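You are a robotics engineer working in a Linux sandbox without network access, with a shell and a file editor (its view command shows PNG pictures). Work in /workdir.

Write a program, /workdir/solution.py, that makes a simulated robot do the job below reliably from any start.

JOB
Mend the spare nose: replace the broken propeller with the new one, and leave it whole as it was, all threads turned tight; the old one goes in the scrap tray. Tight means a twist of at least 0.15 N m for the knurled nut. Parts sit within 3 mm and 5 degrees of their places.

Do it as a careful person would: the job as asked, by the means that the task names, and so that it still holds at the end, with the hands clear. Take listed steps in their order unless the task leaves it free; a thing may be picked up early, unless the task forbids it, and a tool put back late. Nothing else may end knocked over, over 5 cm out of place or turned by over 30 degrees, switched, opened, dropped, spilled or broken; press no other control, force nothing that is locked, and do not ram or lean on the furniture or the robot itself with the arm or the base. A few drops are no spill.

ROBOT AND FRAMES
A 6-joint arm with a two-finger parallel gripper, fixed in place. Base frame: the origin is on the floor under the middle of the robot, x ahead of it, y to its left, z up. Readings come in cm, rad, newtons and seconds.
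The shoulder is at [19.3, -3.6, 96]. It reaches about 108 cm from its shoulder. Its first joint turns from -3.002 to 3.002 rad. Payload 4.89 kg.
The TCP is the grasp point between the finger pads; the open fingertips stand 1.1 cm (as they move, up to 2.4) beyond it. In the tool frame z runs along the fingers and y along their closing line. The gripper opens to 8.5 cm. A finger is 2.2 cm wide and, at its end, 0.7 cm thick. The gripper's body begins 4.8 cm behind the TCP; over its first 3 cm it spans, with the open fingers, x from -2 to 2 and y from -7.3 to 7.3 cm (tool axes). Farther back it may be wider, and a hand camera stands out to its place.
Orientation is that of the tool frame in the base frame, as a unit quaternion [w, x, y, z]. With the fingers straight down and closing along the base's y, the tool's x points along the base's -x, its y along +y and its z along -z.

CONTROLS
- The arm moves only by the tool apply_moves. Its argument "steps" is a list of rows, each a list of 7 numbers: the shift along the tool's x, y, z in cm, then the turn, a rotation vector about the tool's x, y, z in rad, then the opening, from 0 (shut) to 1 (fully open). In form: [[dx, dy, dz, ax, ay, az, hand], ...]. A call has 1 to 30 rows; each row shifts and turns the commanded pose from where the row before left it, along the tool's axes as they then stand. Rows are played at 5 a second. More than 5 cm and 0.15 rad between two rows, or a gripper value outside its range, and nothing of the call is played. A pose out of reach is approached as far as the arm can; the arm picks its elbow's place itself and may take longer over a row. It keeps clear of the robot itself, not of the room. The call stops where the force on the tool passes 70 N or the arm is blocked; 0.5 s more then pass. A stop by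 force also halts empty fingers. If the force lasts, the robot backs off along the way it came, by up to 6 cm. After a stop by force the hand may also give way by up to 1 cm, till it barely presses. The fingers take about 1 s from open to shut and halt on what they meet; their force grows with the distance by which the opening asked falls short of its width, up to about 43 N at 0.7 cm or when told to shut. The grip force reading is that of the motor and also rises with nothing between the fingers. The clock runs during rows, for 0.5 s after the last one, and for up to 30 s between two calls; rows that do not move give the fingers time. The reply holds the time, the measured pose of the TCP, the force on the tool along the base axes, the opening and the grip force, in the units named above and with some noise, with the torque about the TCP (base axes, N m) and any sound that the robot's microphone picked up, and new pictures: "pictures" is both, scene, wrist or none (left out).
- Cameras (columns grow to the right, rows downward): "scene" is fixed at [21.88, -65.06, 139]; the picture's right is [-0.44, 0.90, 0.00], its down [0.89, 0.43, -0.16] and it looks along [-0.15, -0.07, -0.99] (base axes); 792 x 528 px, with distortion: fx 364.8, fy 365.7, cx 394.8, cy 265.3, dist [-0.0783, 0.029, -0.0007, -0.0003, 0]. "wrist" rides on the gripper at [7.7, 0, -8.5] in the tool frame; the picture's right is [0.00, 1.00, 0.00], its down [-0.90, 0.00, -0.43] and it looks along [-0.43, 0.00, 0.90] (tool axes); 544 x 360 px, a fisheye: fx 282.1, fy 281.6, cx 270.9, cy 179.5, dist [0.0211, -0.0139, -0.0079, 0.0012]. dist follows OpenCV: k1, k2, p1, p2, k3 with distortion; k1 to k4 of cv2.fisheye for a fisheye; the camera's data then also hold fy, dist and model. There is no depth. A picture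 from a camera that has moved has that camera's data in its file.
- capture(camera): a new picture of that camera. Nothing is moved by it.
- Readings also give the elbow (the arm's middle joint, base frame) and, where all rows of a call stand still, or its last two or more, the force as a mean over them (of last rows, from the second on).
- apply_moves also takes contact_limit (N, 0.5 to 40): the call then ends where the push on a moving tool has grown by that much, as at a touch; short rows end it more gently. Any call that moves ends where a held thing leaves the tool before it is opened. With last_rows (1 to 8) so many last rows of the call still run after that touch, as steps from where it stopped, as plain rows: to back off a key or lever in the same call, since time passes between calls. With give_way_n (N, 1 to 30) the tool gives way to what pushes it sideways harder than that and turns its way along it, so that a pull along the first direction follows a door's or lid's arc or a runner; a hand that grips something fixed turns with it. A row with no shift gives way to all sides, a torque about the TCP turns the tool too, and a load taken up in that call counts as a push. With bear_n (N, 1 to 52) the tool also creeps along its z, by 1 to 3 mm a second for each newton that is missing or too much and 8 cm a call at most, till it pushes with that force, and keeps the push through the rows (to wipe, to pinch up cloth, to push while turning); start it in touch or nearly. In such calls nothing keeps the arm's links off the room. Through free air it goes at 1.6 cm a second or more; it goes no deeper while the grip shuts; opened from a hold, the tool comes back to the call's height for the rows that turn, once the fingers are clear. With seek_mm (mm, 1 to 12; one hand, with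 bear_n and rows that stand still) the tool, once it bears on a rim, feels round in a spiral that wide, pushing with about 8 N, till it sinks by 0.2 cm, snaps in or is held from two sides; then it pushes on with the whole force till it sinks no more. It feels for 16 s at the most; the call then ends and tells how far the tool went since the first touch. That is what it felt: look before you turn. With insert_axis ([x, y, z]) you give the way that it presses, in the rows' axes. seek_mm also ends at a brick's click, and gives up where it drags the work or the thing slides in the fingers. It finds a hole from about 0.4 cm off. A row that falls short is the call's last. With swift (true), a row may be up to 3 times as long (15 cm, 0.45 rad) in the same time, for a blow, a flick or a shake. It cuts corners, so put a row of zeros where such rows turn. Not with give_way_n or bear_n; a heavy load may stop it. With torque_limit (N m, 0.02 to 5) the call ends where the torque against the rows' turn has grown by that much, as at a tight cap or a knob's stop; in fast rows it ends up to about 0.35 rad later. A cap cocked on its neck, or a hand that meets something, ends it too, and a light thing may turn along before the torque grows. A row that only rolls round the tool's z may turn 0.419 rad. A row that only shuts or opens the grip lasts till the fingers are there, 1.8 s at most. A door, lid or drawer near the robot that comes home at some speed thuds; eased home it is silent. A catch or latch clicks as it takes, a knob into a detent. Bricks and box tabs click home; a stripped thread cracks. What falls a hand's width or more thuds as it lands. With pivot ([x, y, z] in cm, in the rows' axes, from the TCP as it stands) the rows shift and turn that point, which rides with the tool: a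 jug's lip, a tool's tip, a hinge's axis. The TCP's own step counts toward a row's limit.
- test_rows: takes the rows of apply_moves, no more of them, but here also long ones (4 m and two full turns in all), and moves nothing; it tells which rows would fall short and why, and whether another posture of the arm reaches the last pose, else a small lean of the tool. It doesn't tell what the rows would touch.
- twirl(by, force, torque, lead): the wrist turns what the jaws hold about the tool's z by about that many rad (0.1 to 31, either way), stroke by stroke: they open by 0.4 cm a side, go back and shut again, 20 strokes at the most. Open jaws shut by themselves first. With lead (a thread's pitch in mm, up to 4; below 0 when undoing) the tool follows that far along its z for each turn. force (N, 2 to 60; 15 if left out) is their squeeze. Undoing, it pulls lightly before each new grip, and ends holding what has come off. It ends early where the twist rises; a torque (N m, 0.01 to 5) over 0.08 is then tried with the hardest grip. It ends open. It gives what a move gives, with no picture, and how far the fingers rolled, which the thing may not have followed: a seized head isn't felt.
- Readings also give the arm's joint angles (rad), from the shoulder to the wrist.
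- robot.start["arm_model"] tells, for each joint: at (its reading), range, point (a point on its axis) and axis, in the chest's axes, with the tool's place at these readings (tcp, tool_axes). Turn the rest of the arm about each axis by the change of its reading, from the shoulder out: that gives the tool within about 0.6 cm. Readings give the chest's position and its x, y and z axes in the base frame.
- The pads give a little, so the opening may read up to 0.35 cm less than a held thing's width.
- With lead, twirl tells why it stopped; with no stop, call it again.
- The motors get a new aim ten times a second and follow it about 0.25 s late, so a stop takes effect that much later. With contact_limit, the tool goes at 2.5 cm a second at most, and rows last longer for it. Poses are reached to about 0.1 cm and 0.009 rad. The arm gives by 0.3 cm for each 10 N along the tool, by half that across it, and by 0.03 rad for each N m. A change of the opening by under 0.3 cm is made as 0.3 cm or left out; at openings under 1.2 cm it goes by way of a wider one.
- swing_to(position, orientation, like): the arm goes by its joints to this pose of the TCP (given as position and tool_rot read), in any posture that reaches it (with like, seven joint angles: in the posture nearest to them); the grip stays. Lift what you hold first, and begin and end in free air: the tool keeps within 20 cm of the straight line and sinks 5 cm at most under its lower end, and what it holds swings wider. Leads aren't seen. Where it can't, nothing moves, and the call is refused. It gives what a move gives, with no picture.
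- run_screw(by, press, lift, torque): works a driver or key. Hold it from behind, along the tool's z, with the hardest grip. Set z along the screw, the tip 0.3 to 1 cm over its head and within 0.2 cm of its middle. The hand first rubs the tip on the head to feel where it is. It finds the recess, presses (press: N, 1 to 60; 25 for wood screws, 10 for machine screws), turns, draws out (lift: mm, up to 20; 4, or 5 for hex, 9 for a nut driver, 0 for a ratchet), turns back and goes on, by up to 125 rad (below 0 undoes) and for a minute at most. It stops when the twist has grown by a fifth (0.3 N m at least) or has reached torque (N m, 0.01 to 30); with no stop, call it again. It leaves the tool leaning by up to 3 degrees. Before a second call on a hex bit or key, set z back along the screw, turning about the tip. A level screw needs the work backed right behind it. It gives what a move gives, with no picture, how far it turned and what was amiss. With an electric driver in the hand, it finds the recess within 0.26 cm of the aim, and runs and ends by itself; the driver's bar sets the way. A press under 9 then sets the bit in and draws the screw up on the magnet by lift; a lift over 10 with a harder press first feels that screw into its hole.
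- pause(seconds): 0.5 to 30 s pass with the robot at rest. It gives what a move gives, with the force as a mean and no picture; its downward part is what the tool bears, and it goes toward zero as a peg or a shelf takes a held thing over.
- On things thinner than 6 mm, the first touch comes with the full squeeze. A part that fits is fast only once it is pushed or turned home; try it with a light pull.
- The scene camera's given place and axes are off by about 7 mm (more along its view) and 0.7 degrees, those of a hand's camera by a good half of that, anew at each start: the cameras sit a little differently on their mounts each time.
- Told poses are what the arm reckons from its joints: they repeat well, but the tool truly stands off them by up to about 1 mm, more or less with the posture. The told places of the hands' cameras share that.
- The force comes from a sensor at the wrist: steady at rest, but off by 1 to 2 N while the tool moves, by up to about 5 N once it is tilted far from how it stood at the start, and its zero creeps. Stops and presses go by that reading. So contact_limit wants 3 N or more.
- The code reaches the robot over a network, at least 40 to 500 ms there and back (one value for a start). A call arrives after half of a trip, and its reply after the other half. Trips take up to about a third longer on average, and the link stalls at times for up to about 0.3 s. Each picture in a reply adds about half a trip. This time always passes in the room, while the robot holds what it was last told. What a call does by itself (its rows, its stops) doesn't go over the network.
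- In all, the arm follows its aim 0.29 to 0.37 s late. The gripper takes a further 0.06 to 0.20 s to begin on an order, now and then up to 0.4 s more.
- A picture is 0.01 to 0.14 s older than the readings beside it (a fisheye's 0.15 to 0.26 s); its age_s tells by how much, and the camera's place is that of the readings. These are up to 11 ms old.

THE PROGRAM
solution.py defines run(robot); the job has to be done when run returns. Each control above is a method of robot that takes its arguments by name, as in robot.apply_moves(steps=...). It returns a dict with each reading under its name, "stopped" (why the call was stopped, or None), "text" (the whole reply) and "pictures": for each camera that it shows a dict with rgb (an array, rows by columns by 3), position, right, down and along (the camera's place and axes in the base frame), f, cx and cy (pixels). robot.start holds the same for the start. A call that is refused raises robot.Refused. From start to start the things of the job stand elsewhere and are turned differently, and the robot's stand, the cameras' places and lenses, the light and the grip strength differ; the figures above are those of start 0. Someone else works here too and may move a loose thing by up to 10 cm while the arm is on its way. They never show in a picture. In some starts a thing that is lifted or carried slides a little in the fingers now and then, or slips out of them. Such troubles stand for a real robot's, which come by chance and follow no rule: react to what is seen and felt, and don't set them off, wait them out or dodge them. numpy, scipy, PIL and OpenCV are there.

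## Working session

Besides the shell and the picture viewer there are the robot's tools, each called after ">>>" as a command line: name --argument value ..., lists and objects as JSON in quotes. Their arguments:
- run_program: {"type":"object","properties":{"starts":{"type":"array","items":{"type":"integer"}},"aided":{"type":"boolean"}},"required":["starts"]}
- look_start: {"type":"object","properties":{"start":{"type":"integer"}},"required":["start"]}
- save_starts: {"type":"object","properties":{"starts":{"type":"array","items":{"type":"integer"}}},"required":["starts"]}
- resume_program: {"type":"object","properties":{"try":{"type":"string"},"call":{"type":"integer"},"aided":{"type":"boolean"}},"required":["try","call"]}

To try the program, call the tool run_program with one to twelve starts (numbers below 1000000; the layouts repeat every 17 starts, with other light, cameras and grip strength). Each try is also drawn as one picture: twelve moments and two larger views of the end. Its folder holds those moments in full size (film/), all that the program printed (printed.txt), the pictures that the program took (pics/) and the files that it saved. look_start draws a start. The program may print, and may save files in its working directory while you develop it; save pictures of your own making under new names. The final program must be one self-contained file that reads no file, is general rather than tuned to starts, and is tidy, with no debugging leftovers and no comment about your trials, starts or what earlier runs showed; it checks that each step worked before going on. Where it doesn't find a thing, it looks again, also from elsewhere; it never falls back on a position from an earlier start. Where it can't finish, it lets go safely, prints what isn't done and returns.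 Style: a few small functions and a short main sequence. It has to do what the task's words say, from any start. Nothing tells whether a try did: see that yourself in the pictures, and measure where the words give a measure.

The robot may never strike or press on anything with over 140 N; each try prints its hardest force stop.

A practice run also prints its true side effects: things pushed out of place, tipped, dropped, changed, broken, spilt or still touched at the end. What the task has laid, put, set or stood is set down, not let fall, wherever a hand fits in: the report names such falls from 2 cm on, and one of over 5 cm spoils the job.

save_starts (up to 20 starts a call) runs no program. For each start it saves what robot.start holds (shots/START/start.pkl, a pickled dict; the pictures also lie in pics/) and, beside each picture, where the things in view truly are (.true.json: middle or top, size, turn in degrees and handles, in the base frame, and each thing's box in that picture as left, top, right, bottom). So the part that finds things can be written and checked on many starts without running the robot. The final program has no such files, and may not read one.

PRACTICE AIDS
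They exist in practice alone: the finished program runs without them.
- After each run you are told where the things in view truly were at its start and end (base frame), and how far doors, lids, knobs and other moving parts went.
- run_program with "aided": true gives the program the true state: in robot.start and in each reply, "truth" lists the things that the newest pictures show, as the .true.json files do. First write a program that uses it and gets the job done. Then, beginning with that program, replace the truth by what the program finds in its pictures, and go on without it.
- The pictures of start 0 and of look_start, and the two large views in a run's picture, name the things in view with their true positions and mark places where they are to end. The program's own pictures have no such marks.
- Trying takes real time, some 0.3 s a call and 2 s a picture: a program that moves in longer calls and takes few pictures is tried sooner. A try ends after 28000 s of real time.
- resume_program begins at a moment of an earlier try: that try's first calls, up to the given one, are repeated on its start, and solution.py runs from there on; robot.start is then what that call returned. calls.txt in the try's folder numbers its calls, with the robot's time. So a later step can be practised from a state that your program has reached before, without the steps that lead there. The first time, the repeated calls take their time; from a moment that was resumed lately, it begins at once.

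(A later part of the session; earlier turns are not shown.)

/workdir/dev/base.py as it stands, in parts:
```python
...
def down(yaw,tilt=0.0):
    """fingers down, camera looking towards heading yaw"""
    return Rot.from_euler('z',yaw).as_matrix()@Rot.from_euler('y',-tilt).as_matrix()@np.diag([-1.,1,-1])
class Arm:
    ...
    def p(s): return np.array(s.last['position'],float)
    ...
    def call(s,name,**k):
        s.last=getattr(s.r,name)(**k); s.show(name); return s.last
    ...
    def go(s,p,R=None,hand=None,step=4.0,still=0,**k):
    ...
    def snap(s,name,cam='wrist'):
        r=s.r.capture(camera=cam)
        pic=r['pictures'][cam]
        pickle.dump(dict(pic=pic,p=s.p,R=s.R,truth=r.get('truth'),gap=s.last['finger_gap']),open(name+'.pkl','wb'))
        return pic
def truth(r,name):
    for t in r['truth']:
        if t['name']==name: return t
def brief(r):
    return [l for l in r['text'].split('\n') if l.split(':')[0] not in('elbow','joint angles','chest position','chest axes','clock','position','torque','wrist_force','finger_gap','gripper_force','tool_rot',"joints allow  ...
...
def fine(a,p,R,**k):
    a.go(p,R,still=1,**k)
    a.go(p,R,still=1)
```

View /tmp/v.png

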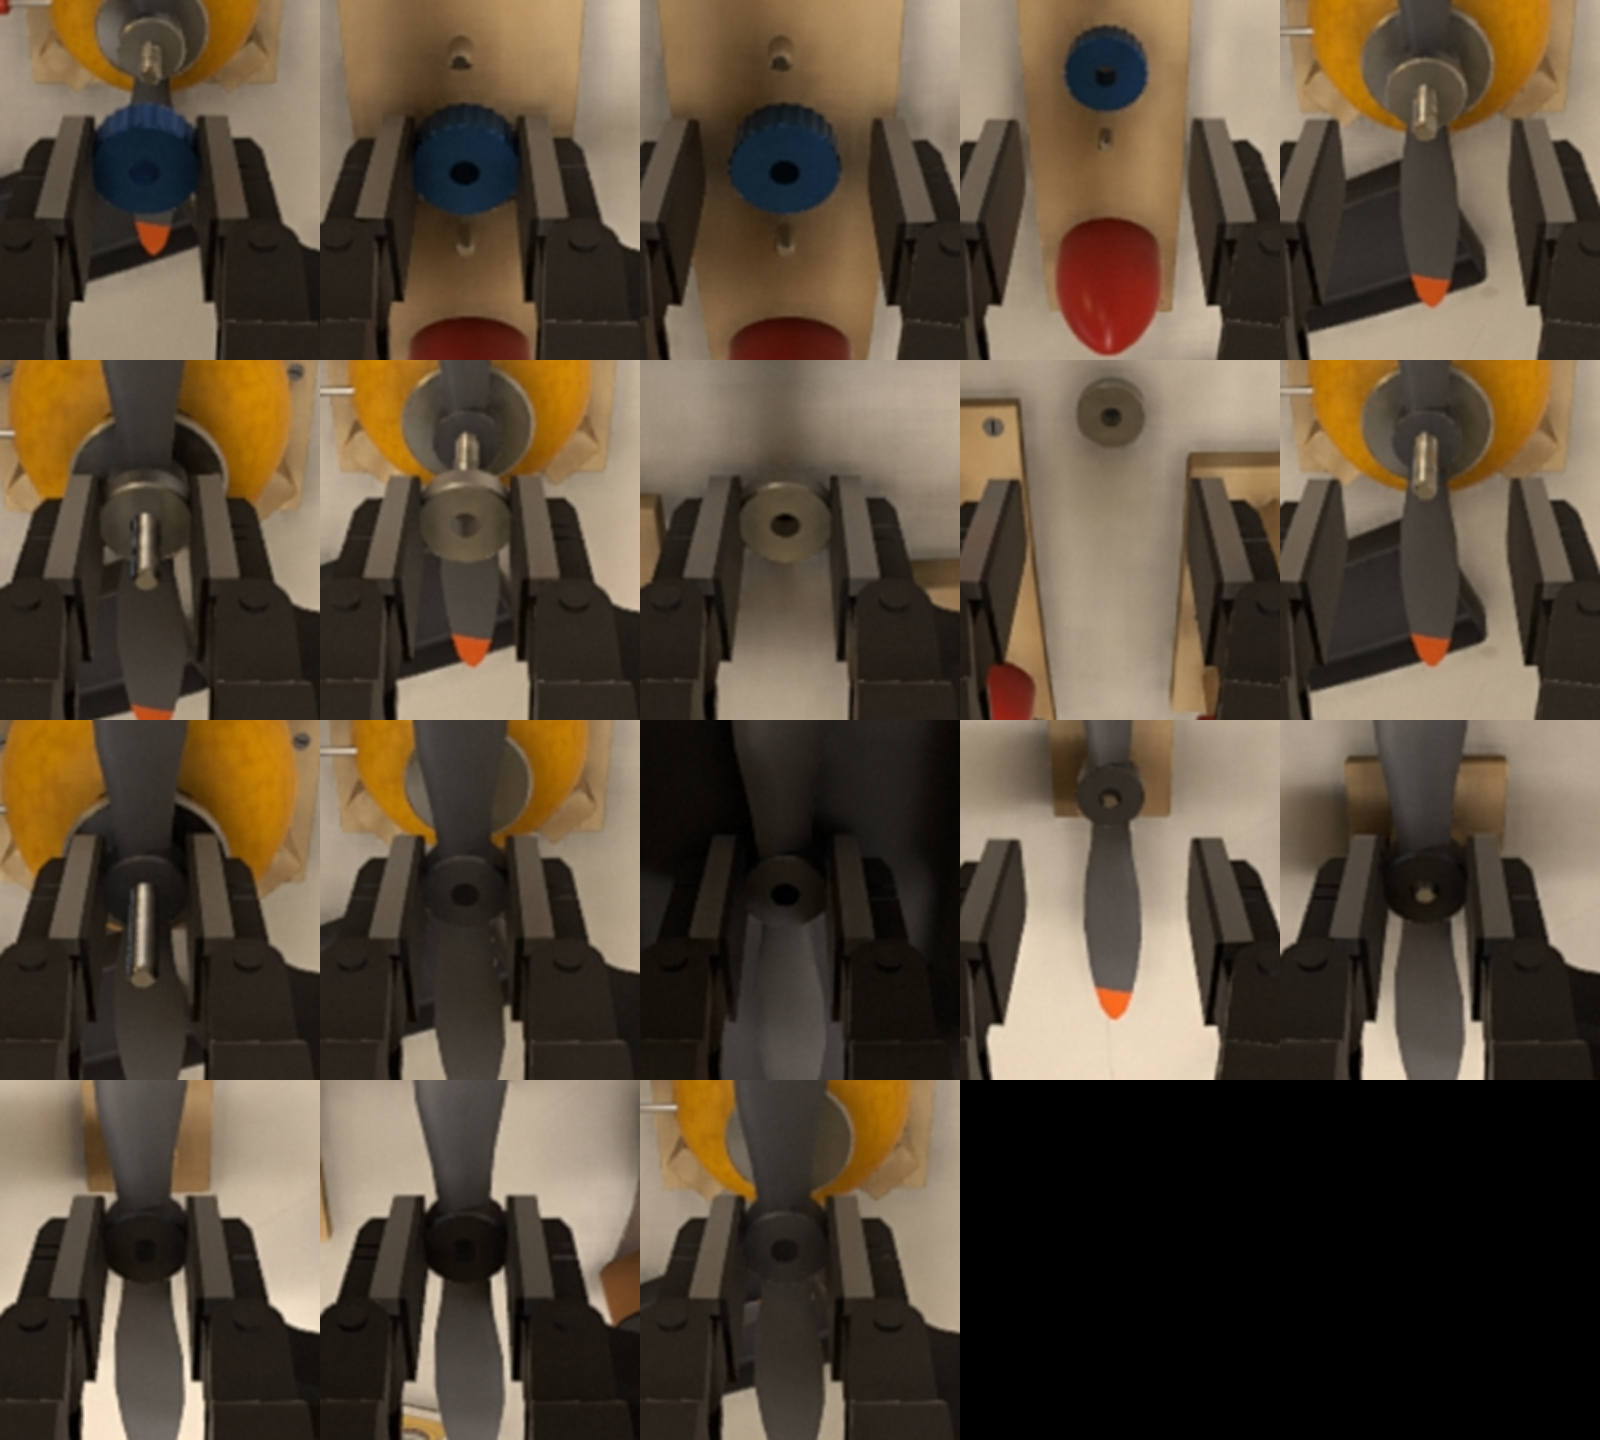

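```bash
cd /workdir; cat > dev/e8.py <<'EOF'
def run(robot):
    a=Arm(robot); a.hand=0.0
    R0=down(yaw); R1=down(yaw-np.pi/2)
    show=a.show; a.show=lambda n:None
    for d,e in [(v,0),(v,0.06),(v,-0.06),(v,0.12),(v,-0.12),(u,0.06),(u,-0.06),(u,0.12),(u,-0.12),(v,0.2),(v,-0.2),(u,0.2),(u,-0.2)]:
        fine(a,N+d*e+90.0*Z,R1)
        p0=a.p
        a.call('apply_moves',steps=[[0,0,0.1,0,0,0,0]]*14,contact_limit=4)
        print(np.round([d@u,d@v])*e,np.round([(p0-N)@u,(p0-N)@v],2),'->',np.round([(a.p-N)@u,(a.p-N)@v,a.p[2]],2),a.last['wrist_force'],bool(a.last['stopped']))
        a.call('apply_moves',steps=[[0,0,-0.2,0,0,0,0]]*7)
    a.show=show
    fine(a,N+0.25*v+89.8*Z,R1)
    a.call('apply_moves',steps=[[0,0,0.1,0,0,0,0]]*8,contact_limit=4)
    a.call('apply_moves',steps=[[0,0,0,0,0,0,0]]*3,bear_n=6,seek_mm=4); print(brief(a.last)); a.snap('s0')
EOF
cat dev/base.py dev/e8.py > solution.py; tail -2 runs/009_start0/calls.txt
```

```text
133 387.5 s apply_moves
134 387.8 s capture
```

>>> resume_program --try "009_start0" --call 133

```text
start 0: the program ran to its end; ended at 506 s after 57 calls; force stops 0; side effects: prop new is still touched; picture: runs/010_start0/film.png
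truly, at the start (base frame, cm): new propeller middle [27.5, -64.3, 76.5], turned -45.0 degrees; spinner cone middle [20.4, -78.4, 86.8], turned -135.0 degrees; broken propeller middle [19.5, -79.4, 83.9], turned -135.0 degrees; scrap tray top [1.0, -84.6, 74.4], turned -109.0 degrees
truly, at the end (base frame, cm): new propeller middle [20.5, -78.4, 83.9], turned -135.0 degrees; thick washer middle [19.8, -66.4, 74.3], turned -135.0 degrees; knurled nut middle [12.5, -65.9, 75.3], turned 45.0 degrees; spinner cone middle [6.7, -71.7, 77.1], turned -135.0 degrees; broken propeller middle [2.3, -85.0, 74.9], turned -19.0 degrees; scrap tray top [1.0, -84.6, 74.4], turned -109.0 degrees; scrap tray middle [1.0, -84.6, 75.3], turned -109.0 degrees; propeller leaflet middle [34.4, -102.2, 87.3], turned -154.0 degrees; red tape gun middle [37.2, -55.0, 76.9], turned -43.0 degrees
truly, parts that move: brown carton right bottom flap turns from 90 (shut) to 0 (open) degrees: -0 at the start, -0 to -0 on the way, -0 at the end; brown carton right wall turns from 90 (shut) to 0 (open) degrees: 2 at the start, 2 to 2 on the way, 2 at the end; brown carton right top flap turns from 90 (shut) to 0 (open) degrees: -0 at the start, -0 to -0 on the way, -0 at the end; brown carton back wall turns from 90 (shut) to 0 (open) degrees: 178 at the start, 178 to 178 on the way, 178 at the end; brown carton back bottom flap turns from 90 (shut) to 0 (open) degrees: 0 at the start, 0 to 0 on the way, 0 at the end; brown carton back top flap turns from 90 (shut) to 0 (open) degrees: 0 at the start, 0 to 0 on the way, 0 at the end
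[0. 0.] [-0.07 -0.05] -> [-2.000e-02 -3.000e-02  8.859e+01] [-0.2, 0.3, 0.5] False
[0.   0.06] [0.   0.04] -> [1.000e-02 4.000e-02 8.858e+01] [0.1, 0.5, 0.7] False
[-0.   -0.06] [ 0.   -0.04] -> [-3.000e-02 -3.000e-02  8.856e+01] [-0.2, 0.6, 0.8] False
[0.   0.12] [0.03 0.08] -> [0.000e+00 4.000e-02 8.871e+01] [-2.6, -1.3, 1.4] False
[-0.   -0.12] [ 0.05 -0.02] -> [ 4.000e-02 -6.000e-02  8.942e+01] [0.1, 1.1, 0.7] True
[0.06 0.  ] [0.08 0.02] -> [ 5.000e-02 -4.000e-02  8.855e+01] [0.0, 0.8, 0.2] False
[-0.06 -0.  ] [-0.05  0.  ] -> [-5.000e-02  0.000e+00  8.856e+01] [0.4, 0.7, 0.7] False
[0.12 0.  ] [ 0.13 -0.  ] -> [ 9.000e-02 -1.000e-02  8.936e+01] [-0.3, 0.9, 0.4] True
[-0.12 -0.  ] [-0.16 -0.04] -> [-5.00e-02 -3.00e-02  8.94e+01] [1.1, 0.2, 1.2] True
[0.  0.2] [-0.01  0.23] -> [3.000e-02 9.000e-02 8.944e+01] [-0.5, 0.0, 1.2] True
[-0.  -0.2] [ 0.   -0.21] -> [ 2.00e-02 -1.50e-01  8.95e+01] [0.8, 0.2, 1.0] True
[0.2 0. ] [ 0.23 -0.03] -> [ 1.500e-01 -5.000e-02  8.946e+01] [-0.6, 0.9, 0.9] True
[-0.2 -0. ] [-0.16  0.04] -> [-9.000e-02 -3.000e-02  8.945e+01] [0.9, -0.4, 1.3] True
apply_moves t 494.4 p [20.63, -78.22, 89.82] F [-0.1, 0.6, 0.6] T [-0.08, 0.0, -0.01] gap 1.89 42.9 stop None
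apply_moves t 495.7 p [20.61, -78.22, 89.82] F [0.1, 0.5, 0.4] T [-0.07, 0.03, -0.01] gap 1.89 43.1 stop None
apply_moves t 497.8 p [20.6, -78.2, 89.56] F [-0.2, -0.5, 1.4] T [0.03, -0.02, 0.0] gap 1.89 42.9 stop stopped in row 7: the force on the tool changed by as much as was asked; the commanded pose now lies on the row's line, as far along as the tool got
apply_moves t 505.3 p [20.47, -78.44, 85.97] F [0.0, 0.3, 2.1] T [-0.07, 0.05, -0.01] gap 1.89 43.1 stop stopped in row 3: it sank and bears again, or is held from two sides; the commanded pose is now the measured one
['mean force: [0.03, 0.23, 3.8]', 'the tool went since the first touch: [-0.13, -0.22, -3.6]', 'stopped in row 3: it sank and bears again, or is held from two sides; the commanded pose is now the measured one']
```

```bash
cd /workdir; cat > dev/e9.py <<'EOF'
def run(robot):
    a=Arm(robot); a.hand=0.0
    R0=down(yaw); R1=down(yaw-np.pi/2)
    show=a.show; quiet=lambda n:None
    def fetch(C,z):
        a.show=quiet
        a.go(a.p,hand=0.42,still=2); a.go(a.p*[1,1,0]+93*Z,still=1)
        a.go(C+93*Z,R1,still=1); fine(a,C+(z+2)*Z,R1); a.go(C+z*Z,R1,step=0.5,contact_limit=4)
        a.show=show
        a.go(a.p,hand=0,still=2); a.show=quiet
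        a.go(C+93*Z,R1,still=1); a.go(N+93*Z,R1,still=1); a.show=show
    fetch(np.array([19.77,-66.36,0]),76.5)
    fine(a,N+90.2*Z,R1); a.snap('w0')
    a.call('apply_moves',steps=[[0,0,0.15,0,0,0,0]]*30,contact_limit=4)
    if a.p[2]>88: a.call('apply_moves',steps=[[0,0,0,0,0,0,0]]*3,bear_n=6,seek_mm=4); print(brief(a.last))
    a.snap('w1')
    fetch(np.array([12.51,-65.94,0]),77.3)
    fine(a,N+90.2*Z,R1); a.snap('n0')
    a.call('apply_moves',steps=[[0,0,0.1,0,0,0,0]]*30,contact_limit=4); a.snap('n1')
    print(truth(robot.capture(camera='wrist'),'knurled nut'))
    a.call('apply_moves',steps=[[0,0,0,0,0,0,0]]*3,bear_n=6); print(brief(a.last))
    print(truth(robot.capture(camera='wrist'),'knurled nut'))
    for i in range(5):
        a.call('twirl',by=12.56,force=20,lead=1.5,torque=0.25); print(brief(a.last))
        r=robot.capture(camera='wrist'); print(truth(r,'knurled nut'))
        if a.last['stopped']: break
EOF
cat dev/base.py dev/e9.py > solution.py; tail -2 runs/010_start0/calls.txt
```

```text
189 505.3 s apply_moves
190 505.6 s capture
```

>>> resume_program --try "010_start0" --call 189 --aided true

```text
start 0: the program ran to its end; ended at 726 s after 37 calls; force stops 0; side effects: none; picture: runs/011_start0/film.png
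truly, at the start (base frame, cm): new propeller middle [27.5, -64.3, 76.5], turned -45.0 degrees; spinner cone middle [20.4, -78.4, 86.8], turned -135.0 degrees; broken propeller middle [19.5, -79.4, 83.9], turned -135.0 degrees; scrap tray top [1.0, -84.6, 74.4], turned -109.0 degrees
truly, at the end (base frame, cm): new propeller middle [20.5, -78.4, 83.9], turned -135.0 degrees; thick washer middle [20.4, -78.5, 84.7], turned -135.0 degrees; knurled nut middle [20.4, -78.4, 85.6], turned 48.0 degrees; spinner cone middle [6.7, -71.7, 77.1], turned -135.0 degrees; broken propeller middle [2.3, -85.0, 74.9], turned -19.0 degrees; scrap tray top [1.0, -84.6, 74.4], turned -109.0 degrees; scrap tray middle [1.0, -84.6, 75.3], turned -109.0 degrees; propeller leaflet middle [34.4, -102.2, 87.3], turned -154.0 degrees; red tape gun middle [37.2, -55.0, 76.9], turned -43.0 degrees
truly, parts that move: brown carton right wall turns from 90 (shut) to 0 (open) degrees: 2 at the start, 2 to 2 on the way, 2 at the end; brown carton right bottom flap turns from 90 (shut) to 0 (open) degrees: -0 at the start, -0 to -0 on the way, -0 at the end; brown carton right top flap turns from 90 (shut) to 0 (open) degrees: -0 at the start, -0 to -0 on the way, -0 at the end; brown carton back wall turns from 90 (shut) to 0 (open) degrees: 178 at the start, 178 to 178 on the way, 178 at the end; brown carton back bottom flap turns from 90 (shut) to 0 (open) degrees: 0 at the start, 0 to 0 on the way, 0 at the end; brown carton back top flap turns from 90 (shut) to 0 (open) degrees: 0 at the start, 0 to 0 on the way, 0 at the end
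ply_moves t 523.4 p [20.51, -78.36, 90.17] F [0.1, 0.5, 1.1] T [-0.06, 0.04, -0.01] gap 2.08 42.7 stop None
apply_moves t 524.7 p [20.46, -78.48, 90.29] F [0.1, 0.4, 0.9] T [-0.04, 0.04, -0.02] gap 2.08 42.9 stop None
apply_moves t 530.7 p [20.42, -78.49, 86.94] F [0.1, -0.1, 1.3] T [-0.01, 0.03, -0.01] gap 2.08 43.4 stop stopped in row 25: the force on the tool changed by as much as was asked; the commanded pose now lies on the row's line, as far along as the tool got
apply_moves t 543.3 p [12.45, -65.93, 77.4] F [0.4, 0.2, 1.0] T [-0.04, 0.05, -0.02] gap 2.35 43.1 stop None
apply_moves t 548.4 p [20.45, -78.43, 90.23] F [0.2, 0.3, 0.5] T [-0.03, 0.05, -0.01] gap 2.35 43.1 stop None
apply_moves t 549.7 p [20.43, -78.43, 90.2] F [0.1, 0.1, 0.5] T [-0.01, 0.03, -0.02] gap 2.35 42.5 stop None
apply_moves t 554.8 p [20.41, -78.43, 88.35] F [0.1, 0.0, 0.7] T [-0.04, 0.05, -0.01] gap 2.35 42.7 stop stopped in row 20: the force on the tool changed by as much as was asked; the commanded pose now lies on the row's line, as far along as the tool got
{'name': 'knurled nut', 'centre': [20.4, -78.4, 86.2], 'size': [2.5, 2.4, 1.0], 'yaw': 45.0, 'tilt': 0, 'foot_top_z': [85.7, 86.7]}
apply_moves t 556.9 p [20.41, -78.43, 88.35] F [0.1, 1.9, 7.9] T [0.03, 0.04, -0.01] gap 2.35 42.5 stop None
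['mean force: [0.14, 1.48, 5.78]']
{'name': 'knurled nut', 'centre': [20.4, -78.4, 86.2], 'size': [2.5, 2.4, 1.0], 'yaw': 45.0, 'tilt': 0, 'foot_top_z': [85.7, 86.7]}
twirl t 608.9 p [20.44, -78.42, 88.22] F [0.3, 0.7, 0.4] T [-0.09, 0.06, -0.03] gap 3.59 0.0 stop None
['mean force: [0.22, 0.67, 0.51]', 'fingers rolled: 12.566', 'strokes: 6']
{'name': 'knurled nut', 'centre': [20.4, -78.4, 86.0], 'size': [2.5, 2.4, 1.0], 'yaw': 46.0, 'tilt': 0, 'foot_top_z': [85.5, 86.5]}
twirl t 664.3 p [20.46, -78.44, 88.1] F [0.4, 0.1, 0.2] T [0.01, 0.08, -0.02] gap 3.59 0.1 stop None
['mean force: [0.52, 0.17, 0.3]', 'fingers rolled: 12.566', 'strokes: 6']
{'name': 'knurled nut', 'centre': [20.4, -78.4, 85.8], 'size': [2.5, 2.4, 1.0], 'yaw': 47.0, 'tilt': 0, 'foot_top_z': [85.3, 86.3]}
twirl t 725.7 p [20.46, -78.42, 87.98] F [0.5, 0.4, 0.5] T [-0.06, 0.1, -0.04] gap 3.59 0.1 stop the twist at the wrist rose to the torque asked for
['mean force: [0.54, 0.3, 0.4]', 'fingers rolled: 11.641', 'strokes: 7', 'stopped: the twist at the wrist rose to the torque asked for']
{'name': 'knurled nut', 'centre': [20.4, -78.4, 85.6], 'size': [2.5, 2.4, 1.0], 'yaw': 48.0, 'tilt': 0, 'foot_top_z': [85.1, 86.1]}
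```

```bash
cd /workdir; cat > dev/e10.py <<'EOF'
def run(robot):
    a=Arm(robot); a.hand=0.42
    R0=down(yaw); R1=down(yaw-np.pi/2)
    show=a.show; quiet=lambda n:None
    a.show=quiet
    fine(a,N+87.45*Z,R1)
    a.show=show
    a.go(a.p,hand=0,still=2)
    for d in [0.01]*3+[0.02]*4:
        a.call('apply_moves',steps=[[0,0,0,0,0,d,a.hand]]+[[0,0,0,0,0,0,a.hand]]*2)
        if abs(a.last['torque'][2])>0.33: break
    a.show=quiet
    a.go(a.p,hand=0.42,still=2); a.go(N+93*Z,still=1)
    C=np.array([6.65,-71.72,0])
    a.go(C+93*Z,R0,still=1,hand=0.65); fine(a,C+82*Z,R0); a.go(C+77.6*Z,R0,step=0.5,contact_limit=4)
    a.go(a.p,hand=0,still=2)
    a.go(C+93*Z,R0,still=1); a.go(N+93*Z,R0,still=1); fine(a,N+90.5*Z,R0); a.show=show
    a.call('apply_moves',steps=[[0,0,0.15,0,0,0,0]]*30,contact_limit=4); print(brief(a.last))
    for d in [0.1]*10:
        a.call('apply_moves',steps=[[0,0,d,0,0,0,a.hand]]+[[0,0,0,0,0,0,a.hand]]*2); print(brief(a.last))
        if abs(a.last['wrist_force'][2])>22: break
    print(truth(robot.capture(camera='wrist'),'spinner cone'))
    for d in [0.1]*12:
        a.call('apply_moves',steps=[[0,0,-d,0,0,0,a.hand]]+[[0,0,0,0,0,0,a.hand]]*2)
EOF
cat dev/base.py dev/e10.py > solution.py; tail -2 runs/011_start0/calls.txt
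```

```text
225 725.7 s twirl
226 726.1 s capture
```

>>> resume_program --try "011_start0" --call 225 --aided true

```text
start 0: the program ran to its end; ended at 800 s after 44 calls; force stops 0; side effects: prop spinner is still touched; picture: runs/012_start0/film.png
truly, at the start (base frame, cm): new propeller middle [27.5, -64.3, 76.5], turned -45.0 degrees; spinner cone middle [20.4, -78.4, 86.8], turned -135.0 degrees; broken propeller middle [19.5, -79.4, 83.9], turned -135.0 degrees; scrap tray top [1.0, -84.6, 74.4], turned -109.0 degrees
truly, at the end (base frame, cm): new propeller middle [20.5, -78.4, 83.9], turned -135.0 degrees; spinner cone middle [20.4, -78.4, 86.8], turned -135.0 degrees; broken propeller middle [2.3, -85.0, 74.9], turned -19.0 degrees; scrap tray top [1.0, -84.6, 74.4], turned -109.0 degrees; scrap tray middle [1.0, -84.6, 75.3], turned -109.0 degrees; propeller leaflet middle [34.4, -102.2, 87.3], turned -154.0 degrees; red tape gun middle [37.2, -55.0, 76.9], turned -43.0 degrees
truly, parts that move: brown carton right wall turns from 90 (shut) to 0 (open) degrees: 2 at the start, 2 to 2 on the way, 2 at the end; brown carton right bottom flap turns from 90 (shut) to 0 (open) degrees: -0 at the start, -0 to -0 on the way, -0 at the end; brown carton right top flap turns from 90 (shut) to 0 (open) degrees: -0 at the start, -0 to -0 on the way, -0 at the end; brown carton back wall turns from 90 (shut) to 0 (open) degrees: 178 at the start, 178 to 178 on the way, 178 at the end; brown carton back bottom flap turns from 90 (shut) to 0 (open) degrees: 0 at the start, 0 to 0 on the way, 0 at the end; brown carton back top flap turns from 90 (shut) to 0 (open) degrees: 0 at the start, 0 to 0 on the way, 0 at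 the end
']
apply_moves t 772.5 p [20.46, -78.45, 87.48] F [0.6, 1.2, 9.0] T [-0.03, 0.1, -0.02] gap 3.99 42.0 stop None
['mean force: [0.51, 1.45, 8.49]']
apply_moves t 774.0 p [20.45, -78.5, 87.46] F [0.7, 1.6, 10.4] T [-0.04, 0.11, -0.02] gap 3.99 41.5 stop None
['mean force: [0.46, 1.73, 10.44]']
apply_moves t 775.5 p [20.46, -78.48, 87.46] F [0.0, -0.4, 11.5] T [-0.11, 0.12, -0.02] gap 3.99 41.7 stop None
['mean force: [-0.04, -0.8, 11.61]']
apply_moves t 777.0 p [20.45, -78.47, 87.45] F [1.3, 0.5, 13.7] T [-0.06, 0.07, -0.03] gap 3.99 41.7 stop None
['mean force: [1.19, 0.26, 13.33]']
apply_moves t 778.5 p [20.45, -78.5, 87.45] F [0.5, 2.5, 16.1] T [0.0, 0.09, -0.02] gap 3.99 41.7 stop None
['mean force: [0.54, 2.63, 15.78]']
apply_moves t 780.0 p [20.46, -78.5, 87.45] F [-0.2, 0.2, 17.2] T [-0.05, 0.09, -0.02] gap 3.99 41.8 stop None
['mean force: [-0.09, 0.45, 17.09]']
apply_moves t 781.5 p [20.47, -78.46, 87.35] F [1.7, 2.4, 17.7] T [0.0, 0.12, -0.03] gap 3.99 41.4 stop None
['mean force: [1.45, 1.97, 17.93]', 'heard: snap']
{'name': 'spinner cone', 'centre': [20.4, -78.4, 86.8], 'size': [4.0, 4.0, 4.6], 'yaw': -135.0, 'tilt': 0, 'foot_top_z': [84.5, 89.1]}
apply_moves t 783.4 p [20.47, -78.47, 87.35] F [0.8, 4.0, 16.3] T [-0.03, 0.16, -0.03] gap 3.99 41.7 stop None
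apply_moves t 784.9 p [20.47, -78.47, 87.35] F [0.6, 3.4, 14.6] T [-0.03, 0.13, -0.01] gap 3.99 41.7 stop None
apply_moves t 786.4 p [20.48, -78.47, 87.36] F [0.8, 3.2, 12.6] T [-0.1, 0.16, 0.04] gap 3.99 41.8 stop None
apply_moves t 788.0 p [20.48, -78.47, 87.35] F [0.8, 2.9, 10.7] T [-0.14, 0.14, 0.03] gap 3.99 42.3 stop None
apply_moves t 789.5 p [20.48, -78.47, 87.35] F [1.9, -0.8, 8.2] T [-0.14, 0.14, 0.02] gap 3.99 41.6 stop None
apply_moves t 791.0 p [20.48, -78.47, 87.35] F [1.9, -1.6, 6.3] T [-0.12, 0.13, 0.02] gap 3.99 41.6 stop None
apply_moves t 792.5 p [20.48, -78.47, 87.35] F [2.1, -1.8, 4.4] T [-0.19, 0.16, 0.01] gap 3.99 42.0 stop None
apply_moves t 794.0 p [20.48, -78.47, 87.35] F [2.2, -2.3, 2.5] T [-0.17, 0.17, 0.01] gap 3.99 41.2 stop None
apply_moves t 795.5 p [20.48, -78.47, 87.35] F [2.0, -2.6, 0.6] T [-0.21, 0.15, 0.02] gap 3.99 41.6 stop None
apply_moves t 797.1 p [20.48, -78.47, 87.35] F [2.1, -3.0, -1.0] T [-0.23, 0.16, 0.01] gap 3.99 41.6 stop None
apply_moves t 798.6 p [20.48, -78.47, 87.35] F [2.2, -3.5, -3.1] T [-0.25, 0.17, 0.01] gap 3.99 41.7 stop None
apply_moves t 800.1 p [20.48, -78.47, 87.35] F [1.9, -3.7, -5.0] T [-0.29, 0.14, 0.02] gap 3.99 41.6 stop None
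```

```bash
cd /workdir; head -16 runs/012_start0/printed.txt | cut -c1-130
```

```text
apply_moves t 730.5 p [20.45, -78.43, 87.39] F [0.2, 0.5, 1.2] T [-0.03, 0.09, 0.04] gap 2.39 42.2 stop None
apply_moves t 732.0 p [20.45, -78.43, 87.39] F [0.4, 0.4, 0.5] T [-0.05, 0.11, 0.17] gap 2.39 42.7 stop None
apply_moves t 733.5 p [20.45, -78.43, 87.39] F [0.3, 0.6, 0.7] T [-0.06, 0.08, 0.17] gap 2.39 43.2 stop None
apply_moves t 735.1 p [20.45, -78.43, 87.39] F [0.8, 0.1, 0.4] T [-0.01, 0.15, 0.2] gap 2.39 42.7 stop None
apply_moves t 736.7 p [20.44, -78.43, 87.39] F [0.4, -0.3, 0.6] T [0.05, 0.09, 0.17] gap 2.39 42.7 stop None
apply_moves t 738.2 p [20.44, -78.42, 87.39] F [0.6, 0.7, 0.6] T [-0.04, 0.08, 0.23] gap 2.39 43.0 stop None
apply_moves t 739.7 p [20.45, -78.42, 87.39] F [-0.1, -0.5, 0.4] T [0.06, 0.06, 0.41] gap 2.39 42.5 stop None
apply_moves t 766.4 p [20.46, -78.42, 87.5] F [0.4, 0.3, 1.1] T [-0.08, 0.08, -0.02] gap 3.99 42.1 stop stopped in row 24: the for
["stopped in row 24: the force on the tool changed by as much as was asked; the commanded pose now lies on the row's line, as far 
apply_moves t 767.9 p [20.46, -78.42, 87.49] F [0.4, 0.7, 3.2] T [-0.12, 0.07, -0.01] gap 3.99 41.9 stop None
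['mean force: [0.44, 0.56, 2.67]']
apply_moves t 769.4 p [20.46, -78.42, 87.49] F [0.5, 0.7, 5.1] T [-0.06, 0.1, -0.02] gap 3.99 41.9 stop None
['mean force: [0.49, 0.82, 4.8]']
apply_moves t 771.0 p [20.46, -78.43, 87.48] F [0.6, 1.1, 6.7] T [-0.06, 0.1, -0.02] gap 3.99 41.4 stop None
['mean force: [0.49, 1.12, 6.64]']
apply_moves t 772.5 p [20.46, -78.45, 87.48] F [0.6, 1.2, 9.0] T [-0.03, 0.1, -0.02] gap 3.99 42.0 stop None
```

```bash
cd /workdir; cat > dev/e11.py <<'EOF'
def quat(R):
    x,y,z,w=Rot.from_matrix(R).as_quat(); return [float(w),float(x),float(y),float(z)]
def run(robot):
    a=Arm(robot)
    print(robot.start['elbow'])
    c=np.array(truth(robot.start,'spinner cone')['centre']); b=np.arctan2(c[1],c[0])
    p=c*[1,1,0]-12*np.array([np.cos(b),np.sin(b),0])+110*Z
    try:
        a.call('swing_to',position=[float(x) for x in p],orientation=quat(down(b)),like=[float(b-0.2),0.4,0,1.2,1.6,1.57,-0.2]); print(a.last['text'])
    except robot.Refused as e: print('refused',e)
    robot.capture(camera='scene')
EOF
cat dev/base.py dev/e11.py > solution.py
```

```text
(no output)
```

>>> run_program --starts '[10]' --aided true

```text
start 10: the program ran to its end; ended at 1 s after 2 calls; force stops 0; side effects: none; picture: runs/013_start10/film.png
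truly, at the start (base frame, cm): new propeller middle [34.6, -57.2, 76.5], turned -45.0 degrees; spinner cone middle [27.5, -71.4, 86.8], turned -135.0 degrees; broken propeller middle [26.5, -72.3, 83.9], turned -135.0 degrees; scrap tray top [9.9, -75.3, 74.4], turned -144.0 degrees
truly, at the end (base frame, cm): new propeller middle [34.6, -57.2, 76.5], turned -45.0 degrees; spinner cone middle [27.5, -71.4, 86.8], turned -135.0 degrees; broken propeller middle [26.5, -72.3, 83.9], turned -135.0 degrees; scrap tray top [9.9, -75.3, 74.4], turned -144.0 degrees
[3.01, -41.81, 103.11]
refused it found no way there; nothing moved
```

```bash
cd /workdir; cat > dev/e11.py <<'EOF'
def quat(R):
    x,y,z,w=Rot.from_matrix(R).as_quat(); return [float(w),float(x),float(y),float(z)]
def fk(start,q):
    m=start['arm_model']; p=np.array(m['tcp']); R=np.array(m['tool_axes']).T
    for k in reversed(range(7)):
        turn=Rot.from_rotvec(np.array(m['axis'][k])*(q[k]-m['at'][k])).as_matrix()
        p=m['point'][k]+turn@(p-m['point'][k]); R=turn@R
    A=np.array(start['chest axes']).T
    return start['chest position']+A@p,A@R
def run(robot):
    a=Arm(robot)
    c=np.array(truth(robot.start,'spinner cone')['centre']); b=np.arctan2(c[1],c[0])
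    q0=np.array(robot.start['joint angles']); print(fk(robot.start,q0))
    def Q(q1,q2,q4): return np.array([q1,q2,0,q4,q2+q4,np.pi/2,0])
    for goal in (Q(q0[0],-0.1,1.3),Q(b-0.2,-0.1,1.3),Q(b-0.2,0.3,1.3)):
        q0=np.array(a.last['joint angles'])
        n=int(np.ceil(abs(goal-q0)[:4].max()/0.7))
        for i in range(1,n+1):
            q=q0+(goal-q0)*i/n; p,R=fk(robot.start,q)
            try:
                a.call('swing_to',position=p.tolist(),orientation=quat(R),like=q.tolist()); print(a.last['joint angles'],q.round(2))
            except robot.Refused as e: print('refused',q,p,e)
EOF
cat dev/base.py dev/e11.py > solution.py
```

```text
(no output)
```

>>> run_program --starts '[10]' --aided true

```text
start 10: the program ran to its end; ended at 17 s after 8 calls; force stops 0; side effects: none; picture: runs/014_start10/film.png
truly, at the start (base frame, cm): new propeller middle [34.6, -57.2, 76.5], turned -45.0 degrees; spinner cone middle [27.5, -71.4, 86.8], turned -135.0 degrees; broken propeller middle [26.5, -72.3, 83.9], turned -135.0 degrees; scrap tray top [9.9, -75.3, 74.4], turned -144.0 degrees
truly, at the end (base frame, cm): new propeller middle [34.6, -57.2, 76.5], turned -45.0 degrees; spinner cone middle [27.5, -71.4, 86.8], turned -135.0 degrees; broken propeller middle [26.5, -72.3, 83.9], turned -135.0 degrees; scrap tray top [9.9, -75.3, 74.4], turned -144.0 degrees; red tape gun middle [44.3, -48.0, 76.9], turned -43.0 degrees; propeller leaflet middle [49.0, -85.8, 87.3], turned -140.0 degrees; scrap tray middle [9.9, -75.3, 75.3], turned -144.0 degrees
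(array([ -9.45052138, -37.66193356, 117.62158545]), array([[-1.00000017e+00,  1.79987383e-04,  4.82503356e-05],
       [ 1.79695219e-04,  9.99999877e-01, -1.06896019e-03],
       [-4.88424392e-05, -1.06910156e-03, -9.99999792e-01]]))
refused [ 1.517      -0.7505      0.          1.267       0.516       1.57089816
  0.7585    ] [ -7.36008216   1.0756888  136.95048894] it found no way there; nothing moved
swing_to t 4.5 p [-5.08, 42.94, 128.28] F [0.2, 0.0, -1.0] T [0.0, 0.04, -0.01] gap 8.51 0.1 stop None
[1.515, -0.101, 0.0, 1.3, 1.201, 1.569, -0.003] [ 1.52 -0.1   0.    1.3   1.2   1.57  0.  ]
swing_to t 7.1 p [20.48, 41.89, 128.28] F [-1.4, -0.1, -0.4] T [0.0, -0.2, 0.01] gap 8.51 0.0 stop None
[0.93, -0.101, 0.0, 1.3, 1.199, 1.569, -0.002] [ 0.93 -0.1   0.    1.3   1.2   1.57 -0.  ]
swing_to t 8.8 p [41.16, 26.98, 128.29] F [0.1, -0.3, -0.4] T [0.02, 0.0, 0.01] gap 8.51 0.1 stop None
[0.344, -0.103, 0.0, 1.304, 1.201, 1.562, -0.012] [ 0.35 -0.1   0.    1.3   1.2   1.57 -0.  ]
swing_to t 11.4 p [50.2, 3.15, 128.34] F [-0.1, 0.0, -0.7] T [0.0, -0.01, 0.0] gap 8.51 0.0 stop None
[-0.236, -0.101, 0.0, 1.3, 1.199, 1.573, 0.0] [-0.24 -0.1   0.    1.3   1.2   1.57 -0.  ]
swing_to t 13.2 p [44.59, -21.7, 128.3] F [0.1, 0.8, -1.0] T [-0.12, 0.02, -0.01] gap 8.51 0.0 stop None
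[-0.822, -0.101, 0.0, 1.3, 1.196, 1.567, -0.003] [-0.82 -0.1   0.    1.3   1.2   1.57 -0.  ]
swing_to t 14.9 p [26.2, -39.4, 128.24] F [0.1, 0.5, 0.1] T [-0.06, 0.03, 0.0] gap 8.51 0.1 stop None
[-1.405, -0.103, 0.0, 1.304, 1.201, 1.569, -0.005] [-1.4  -0.1   0.    1.3   1.2   1.57  0.  ]
swing_to t 17.3 p [29.49, -58.63, 111.25] F [0.2, 0.7, -0.4] T [-0.1, 0.05, 0.0] gap 8.51 0.0 stop None
[-1.403, 0.3, 0.0, 1.3, 1.599, 1.571, -0.003] [-1.4   0.3   0.    1.3   1.6   1.57  0.  ]
```

View /workdir/runs/014_start10/film.png

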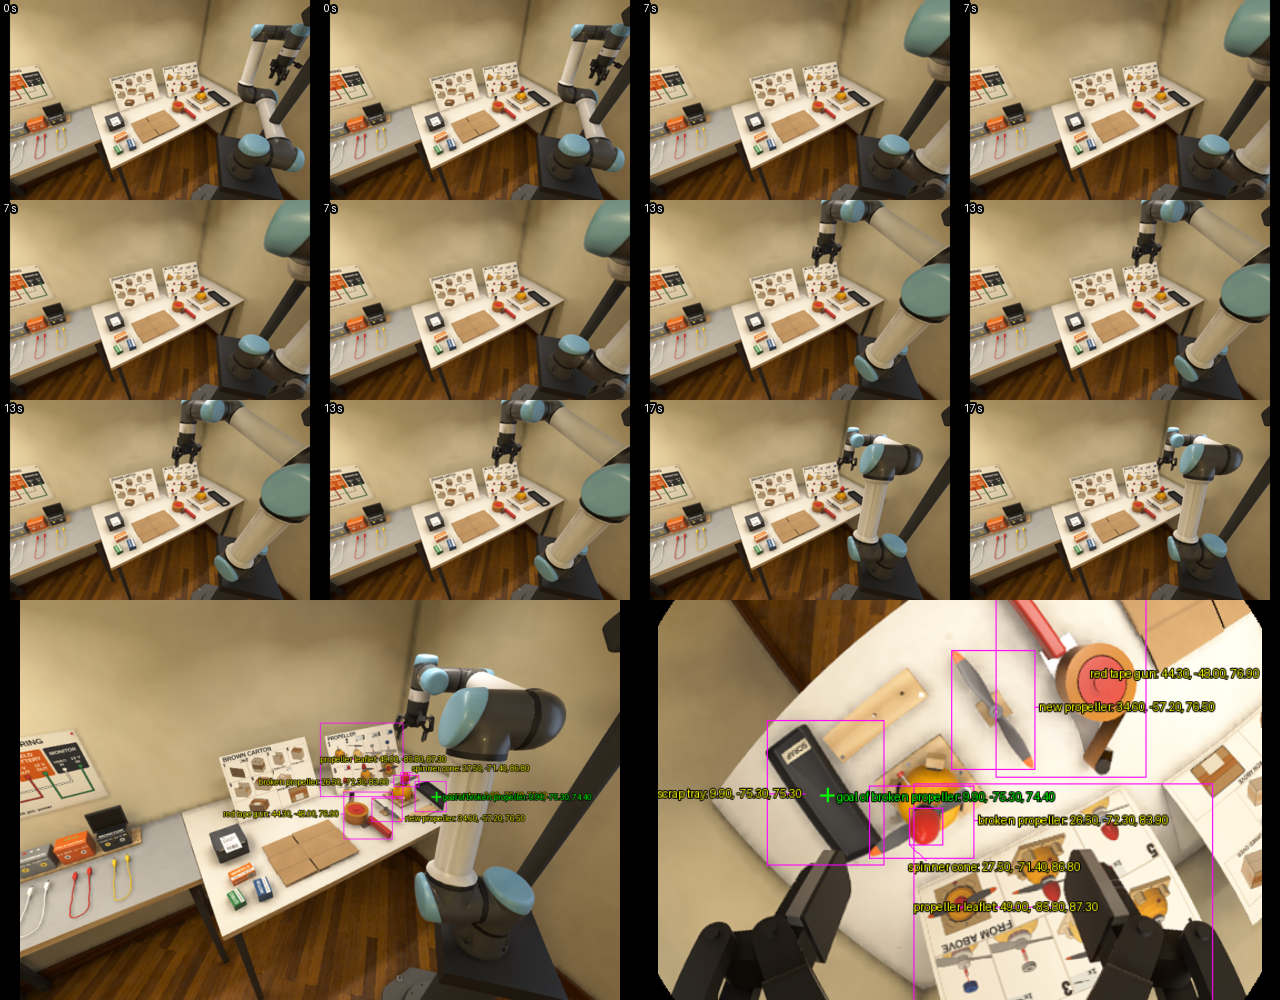

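```bash
cd /workdir; cat > dev/aid1.py <<'EOF'
import numpy as np, cv2, pickle
from scipy.spatial.transform import Rotation as Rot
Z=np.array([0,0,1.])
def down(yaw,tilt=0.0):
    return Rot.from_euler('z',yaw).as_matrix()@Rot.from_euler('y',-tilt).as_matrix()@np.diag([-1.,1,-1])
def way(h): return np.array([np.cos(h),np.sin(h),0])
def at(p,z): return np.array([p[0],p[1],z],float)
def quat(R):
    x,y,z,w=Rot.from_matrix(R).as_quat(); return [float(w),float(x),float(y),float(z)]
def fk(start,q):
    m=start['arm_model']; p=np.array(m['tcp']); R=np.array(m['tool_axes']).T
    for k in reversed(range(7)):
        turn=Rot.from_rotvec(np.array(m['axis'][k])*(q[k]-m['at'][k])).as_matrix()
        p=m['point'][k]+turn@(p-m['point'][k]); R=turn@R
    A=np.array(start['chest axes']).T
    return start['chest position']+A@p,A@R
def brief(r):
    return [l for l in r['text'].split('\n') if l.split(':')[0] not in('elbow','joint angles','chest position','chest axes','clock','position','torque','wrist_force','finger_gap','gripper_force','tool_rot',"joints allow a turn about the tool's z of",'mean force') and 'changed by as much' not in l]
class Arm:
    def __init__(s,robot): s.r=robot; s.last=robot.start; s.hand=1.0; s.n=0; s.T={}
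    @property
    def p(s): return np.array(s.last['position'],float)
    @property
    def R(s):
        w,x,y,z=s.last['tool_rot']; return Rot.from_quat([x,y,z,w]).as_matrix()
    def call(s,name,**k):
        s.last=l=getattr(s.r,name)(**k)
        print(name[:5],l.get('clock'),l.get('position'),l.get('wrist_force'),l.get('torque'),l.get('finger_gap'),bool(l.get('stopped')),*brief(l)); return l
    def go(s,p,R=None,hand=None,step=4.0,still=1,**k):
        if hand is not None: s.hand=hand
        p0,R0=s.p,s.R; R=R0 if R is None else R; p=np.array(p,float)
        rv=Rot.from_matrix(R0.T@R).as_rotvec(); q=s.last['joint angles']
        dq1=np.arctan2(p[1],p[0])-np.arctan2(p0[1],p0[0])
        if abs(q[6]+dq1+rv[2])>3.0 and np.linalg.norm(rv)>1: rv=rv*(1-2*np.pi/np.linalg.norm(rv))
        n=max(1,int(np.ceil(max(np.linalg.norm(p-p0)/step,np.linalg.norm(rv)/0.14))))
        rows=[[*map(float,(R0@Rot.from_rotvec(rv*i/n).as_matrix()).T@(p-p0)/n),*map(float,rv/n),s.hand] for i in range(n)]
        rows+=[[0,0,0,0,0,0,s.hand]]*still
        for i in range(0,len(rows),30):
            s.call('apply_moves',steps=rows[i:i+30],**k)
            if s.last['stopped']: break
        if not s.last['stopped'] and (np.linalg.norm(s.p-p)>1 or Rot.from_matrix(s.R.T@R).magnitude()>0.1): raise RuntimeError('not reached')
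    def grip(s,h):
        s.hand=h; s.call('apply_moves',steps=[[0,0,0,0,0,0,h]]*3)
    def snap(s,name,cam='wrist'):
        r=s.r.capture(camera=cam); s.n+=1
        pickle.dump(dict(pic=r['pictures'][cam],p=s.p,R=s.R,truth=r.get('truth'),gap=s.last['finger_gap']),open('%02d_%s.pkl'%(s.n,name),'wb'))
        for t in r.get('truth',[]):
            if 'centre' in t and 'yaw' in t: s.T[t['name']]=t
    def rel(s,name):
        t=s.T[name]; print('   INHAND',name,(s.R.T@(t['centre']-s.p)).round(2),'tilt',t['tilt'],'yaw',t['yaw'],'heading',round(np.degrees(np.arctan2(-s.R[1,0],-s.R[0,0]))))
def run(robot):
    a=Arm(robot)
    for t in robot.start['truth']:
        if 'centre' in t: a.T[t['name']]=t
    N=at(a.T['spinner cone']['centre'],0); b=np.arctan2(N[1],N[0]); h=np.radians(a.T['broken propeller']['yaw']+90)
    q0=robot.start['joint angles']
    if q0[1]<-0.6:
        for q1,q2 in ((q0[0],-0.1),((q0[0]+b-0.2)/2,-0.1),(b-0.2,-0.1)):
            q=np.array([q1,q2,0,1.3,q2+1.3,np.pi/2,0]); p,R=fk(robot.start,q)
            a.call('swing_to',position=p.tolist(),orientation=quat(R),like=q.tolist())
    u=way(h); v=way(h+np.pi/2); R0=down(h); R1=down(h-np.pi/2)
    a.go(at(N-8*way(b),112),down(b)); a.snap('over')
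    a.go(at(N-6*u,104),down(h+0.8)); a.snap('cal')
    a.go(at(N-6*u,104),down(h-0.8)); a.snap('cal')
    a.go(at(N-6*u,104),down(h)); a.snap('cal')
    a.go(at(N-7*u,96),down(h,0.5)); a.snap('cal')
    a.go(at(N,95),R0,hand=0.66); a.snap('cal')
    a.go(at(N,95),R1); a.snap('cal')
    def held(name,w):
        a.snap('held'); a.rel(name)
        if abs(a.last['finger_gap']-w)>0.3:
            a.call('pause',seconds=2); a.snap('lost'); a.snap('lost','scene'); print('LOST',name,a.T[name]); raise SystemExit
    def carry(name,w,P,R,z):
        a.go(at(a.p,91),step=1); held(name,w)
        a.go(at(P,91),R); 
        if z<91: a.go(at(P,z),R)
        held(name,w)
    def park(name,w,P,R,z,op):
        carry(name,w,P,R,z+1.2)
        a.go(at(P,z-1),R,step=0.15,contact_limit=4,still=0); zz=a.p[2]
        a.grip(op); a.go(at(P,zz+5),R); a.snap('parked'); print('PARKED',a.T[name]); a.go(at(P,92),R); return zz
    def fetch(name,R,z,op):
        P=a.T[name]['centre']; a.go(at(a.p,92)); a.go(at(P,92),R,hand=op); a.snap('far'); P=a.T[name]['centre']
        a.go(at(P,z+5),R); a.snap('near'); P=a.T[name]['centre']
        a.go(at(P,z),R,step=0.5,contact_limit=4); a.grip(0); a.snap('grip'); a.rel(name)
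    def fit(name,w,R,z):
        carry(name,w,N,R,90.2)
        a.go(at(N,z-0.6),R,step=0.15,contact_limit=4,still=0)
        if a.p[2]>z+0.5: a.call('apply_moves',steps=[[0,0,0,0,0,0,0]]*3,bear_n=6,seek_mm=4)
        a.snap('fitted'); a.rel(name)
    try:
        a.go(at(N,87.4),R1,step=0.5,contact_limit=5); a.grip(0); a.snap('grip'); a.rel('spinner cone')
        a.go(at(a.p,89),step=0.2)
        zc=park('spinner cone',4,N-14.4*u-6.3*v,R1,77.6,0.62)
        a.go(at(N,91),R1,hand=0.45); a.snap('nut'); a.grip(0); a.go(at(N,88),R1,step=0.15,contact_limit=4,still=0); print('TIP',a.p[2]); a.go(at(N,90.5),R1); a.grip(0.42)
        a.go(at(N,87.3),R1,step=0.5,contact_limit=5); a.grip(0)
        a.call('apply_moves',steps=[[0,0,0,0,0,-0.1,0]]*8)
        for i in range(4):
            a.call('twirl',by=-25,force=20,lead=-1.0)
            if a.last['finger_gap']<2.6: break
        a.go(at(a.p,90),step=0.3)
        zn=park('knurled nut',2.42,N-14.4*u+3.2*v,R1,77.3,0.42)
        a.go(at(N,91),R1); a.snap('washer'); a.go(at(N,86.9),R1,step=0.5,contact_limit=5); a.grip(0); a.go(at(a.p,90),step=0.3)
        zw=park('thick washer',2.1,N-14.4*u-1.7*v,R1,77.3,0.4)
        a.go(at(N,91),R1); a.snap('old'); a.go(at(N,85.95),R1,step=0.5,contact_limit=5); a.grip(0); a.go(at(a.p,90),step=0.3)
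        T=a.T['scrap tray']; ty=np.radians(T['yaw']+90)
        a.go(at(a.p,91)); a.go(at(T['centre'],95),down(ty)); a.snap('tray'); T=a.T['scrap tray']; ty=np.radians(T['yaw']+90)
        park('broken propeller',1.9,T['centre'],down(ty),77,0.36)
        a.go(at(N,92),R1); a.snap('bare')
        fetch('new propeller',R0,78.6,0.42); a.go(at(a.p,80.5),step=0.3)
        fit('new propeller',1.9,R1,86); a.grip(0.42); a.go(at(N,93)); a.snap('on'); print(a.T['new propeller'])
        fetch('thick washer',R1,zw+0.05,0.4); fit('thick washer',2.1,R1,86.9); a.grip(0.42); a.go(at(N,93)); a.snap('on')
        fetch('knurled nut',R1,zn+0.05,0.42); fit('knurled nut',2.42,R1,88.2)
        for i in range(4):
            a.call('twirl',by=25,force=20,lead=1.0,torque=0.3)
            if a.last['stopped']: break
        a.go(at(N,93),R1,hand=0.45); a.snap('on'); print(a.T['new propeller'],a.T['knurled nut'])
        fetch('spinner cone',R1,zc,0.62); fit('spinner cone',4,R1,87.5)
        a.call('apply_moves',steps=[[0,0,0,0,0,0,0]]*8,bear_n=24)
        a.grip(0.66); a.go(at(N,100)); a.snap('end')
    except SystemExit: pass
EOF
cp dev/aid1.py solution.py
```

```text
(no output)
```

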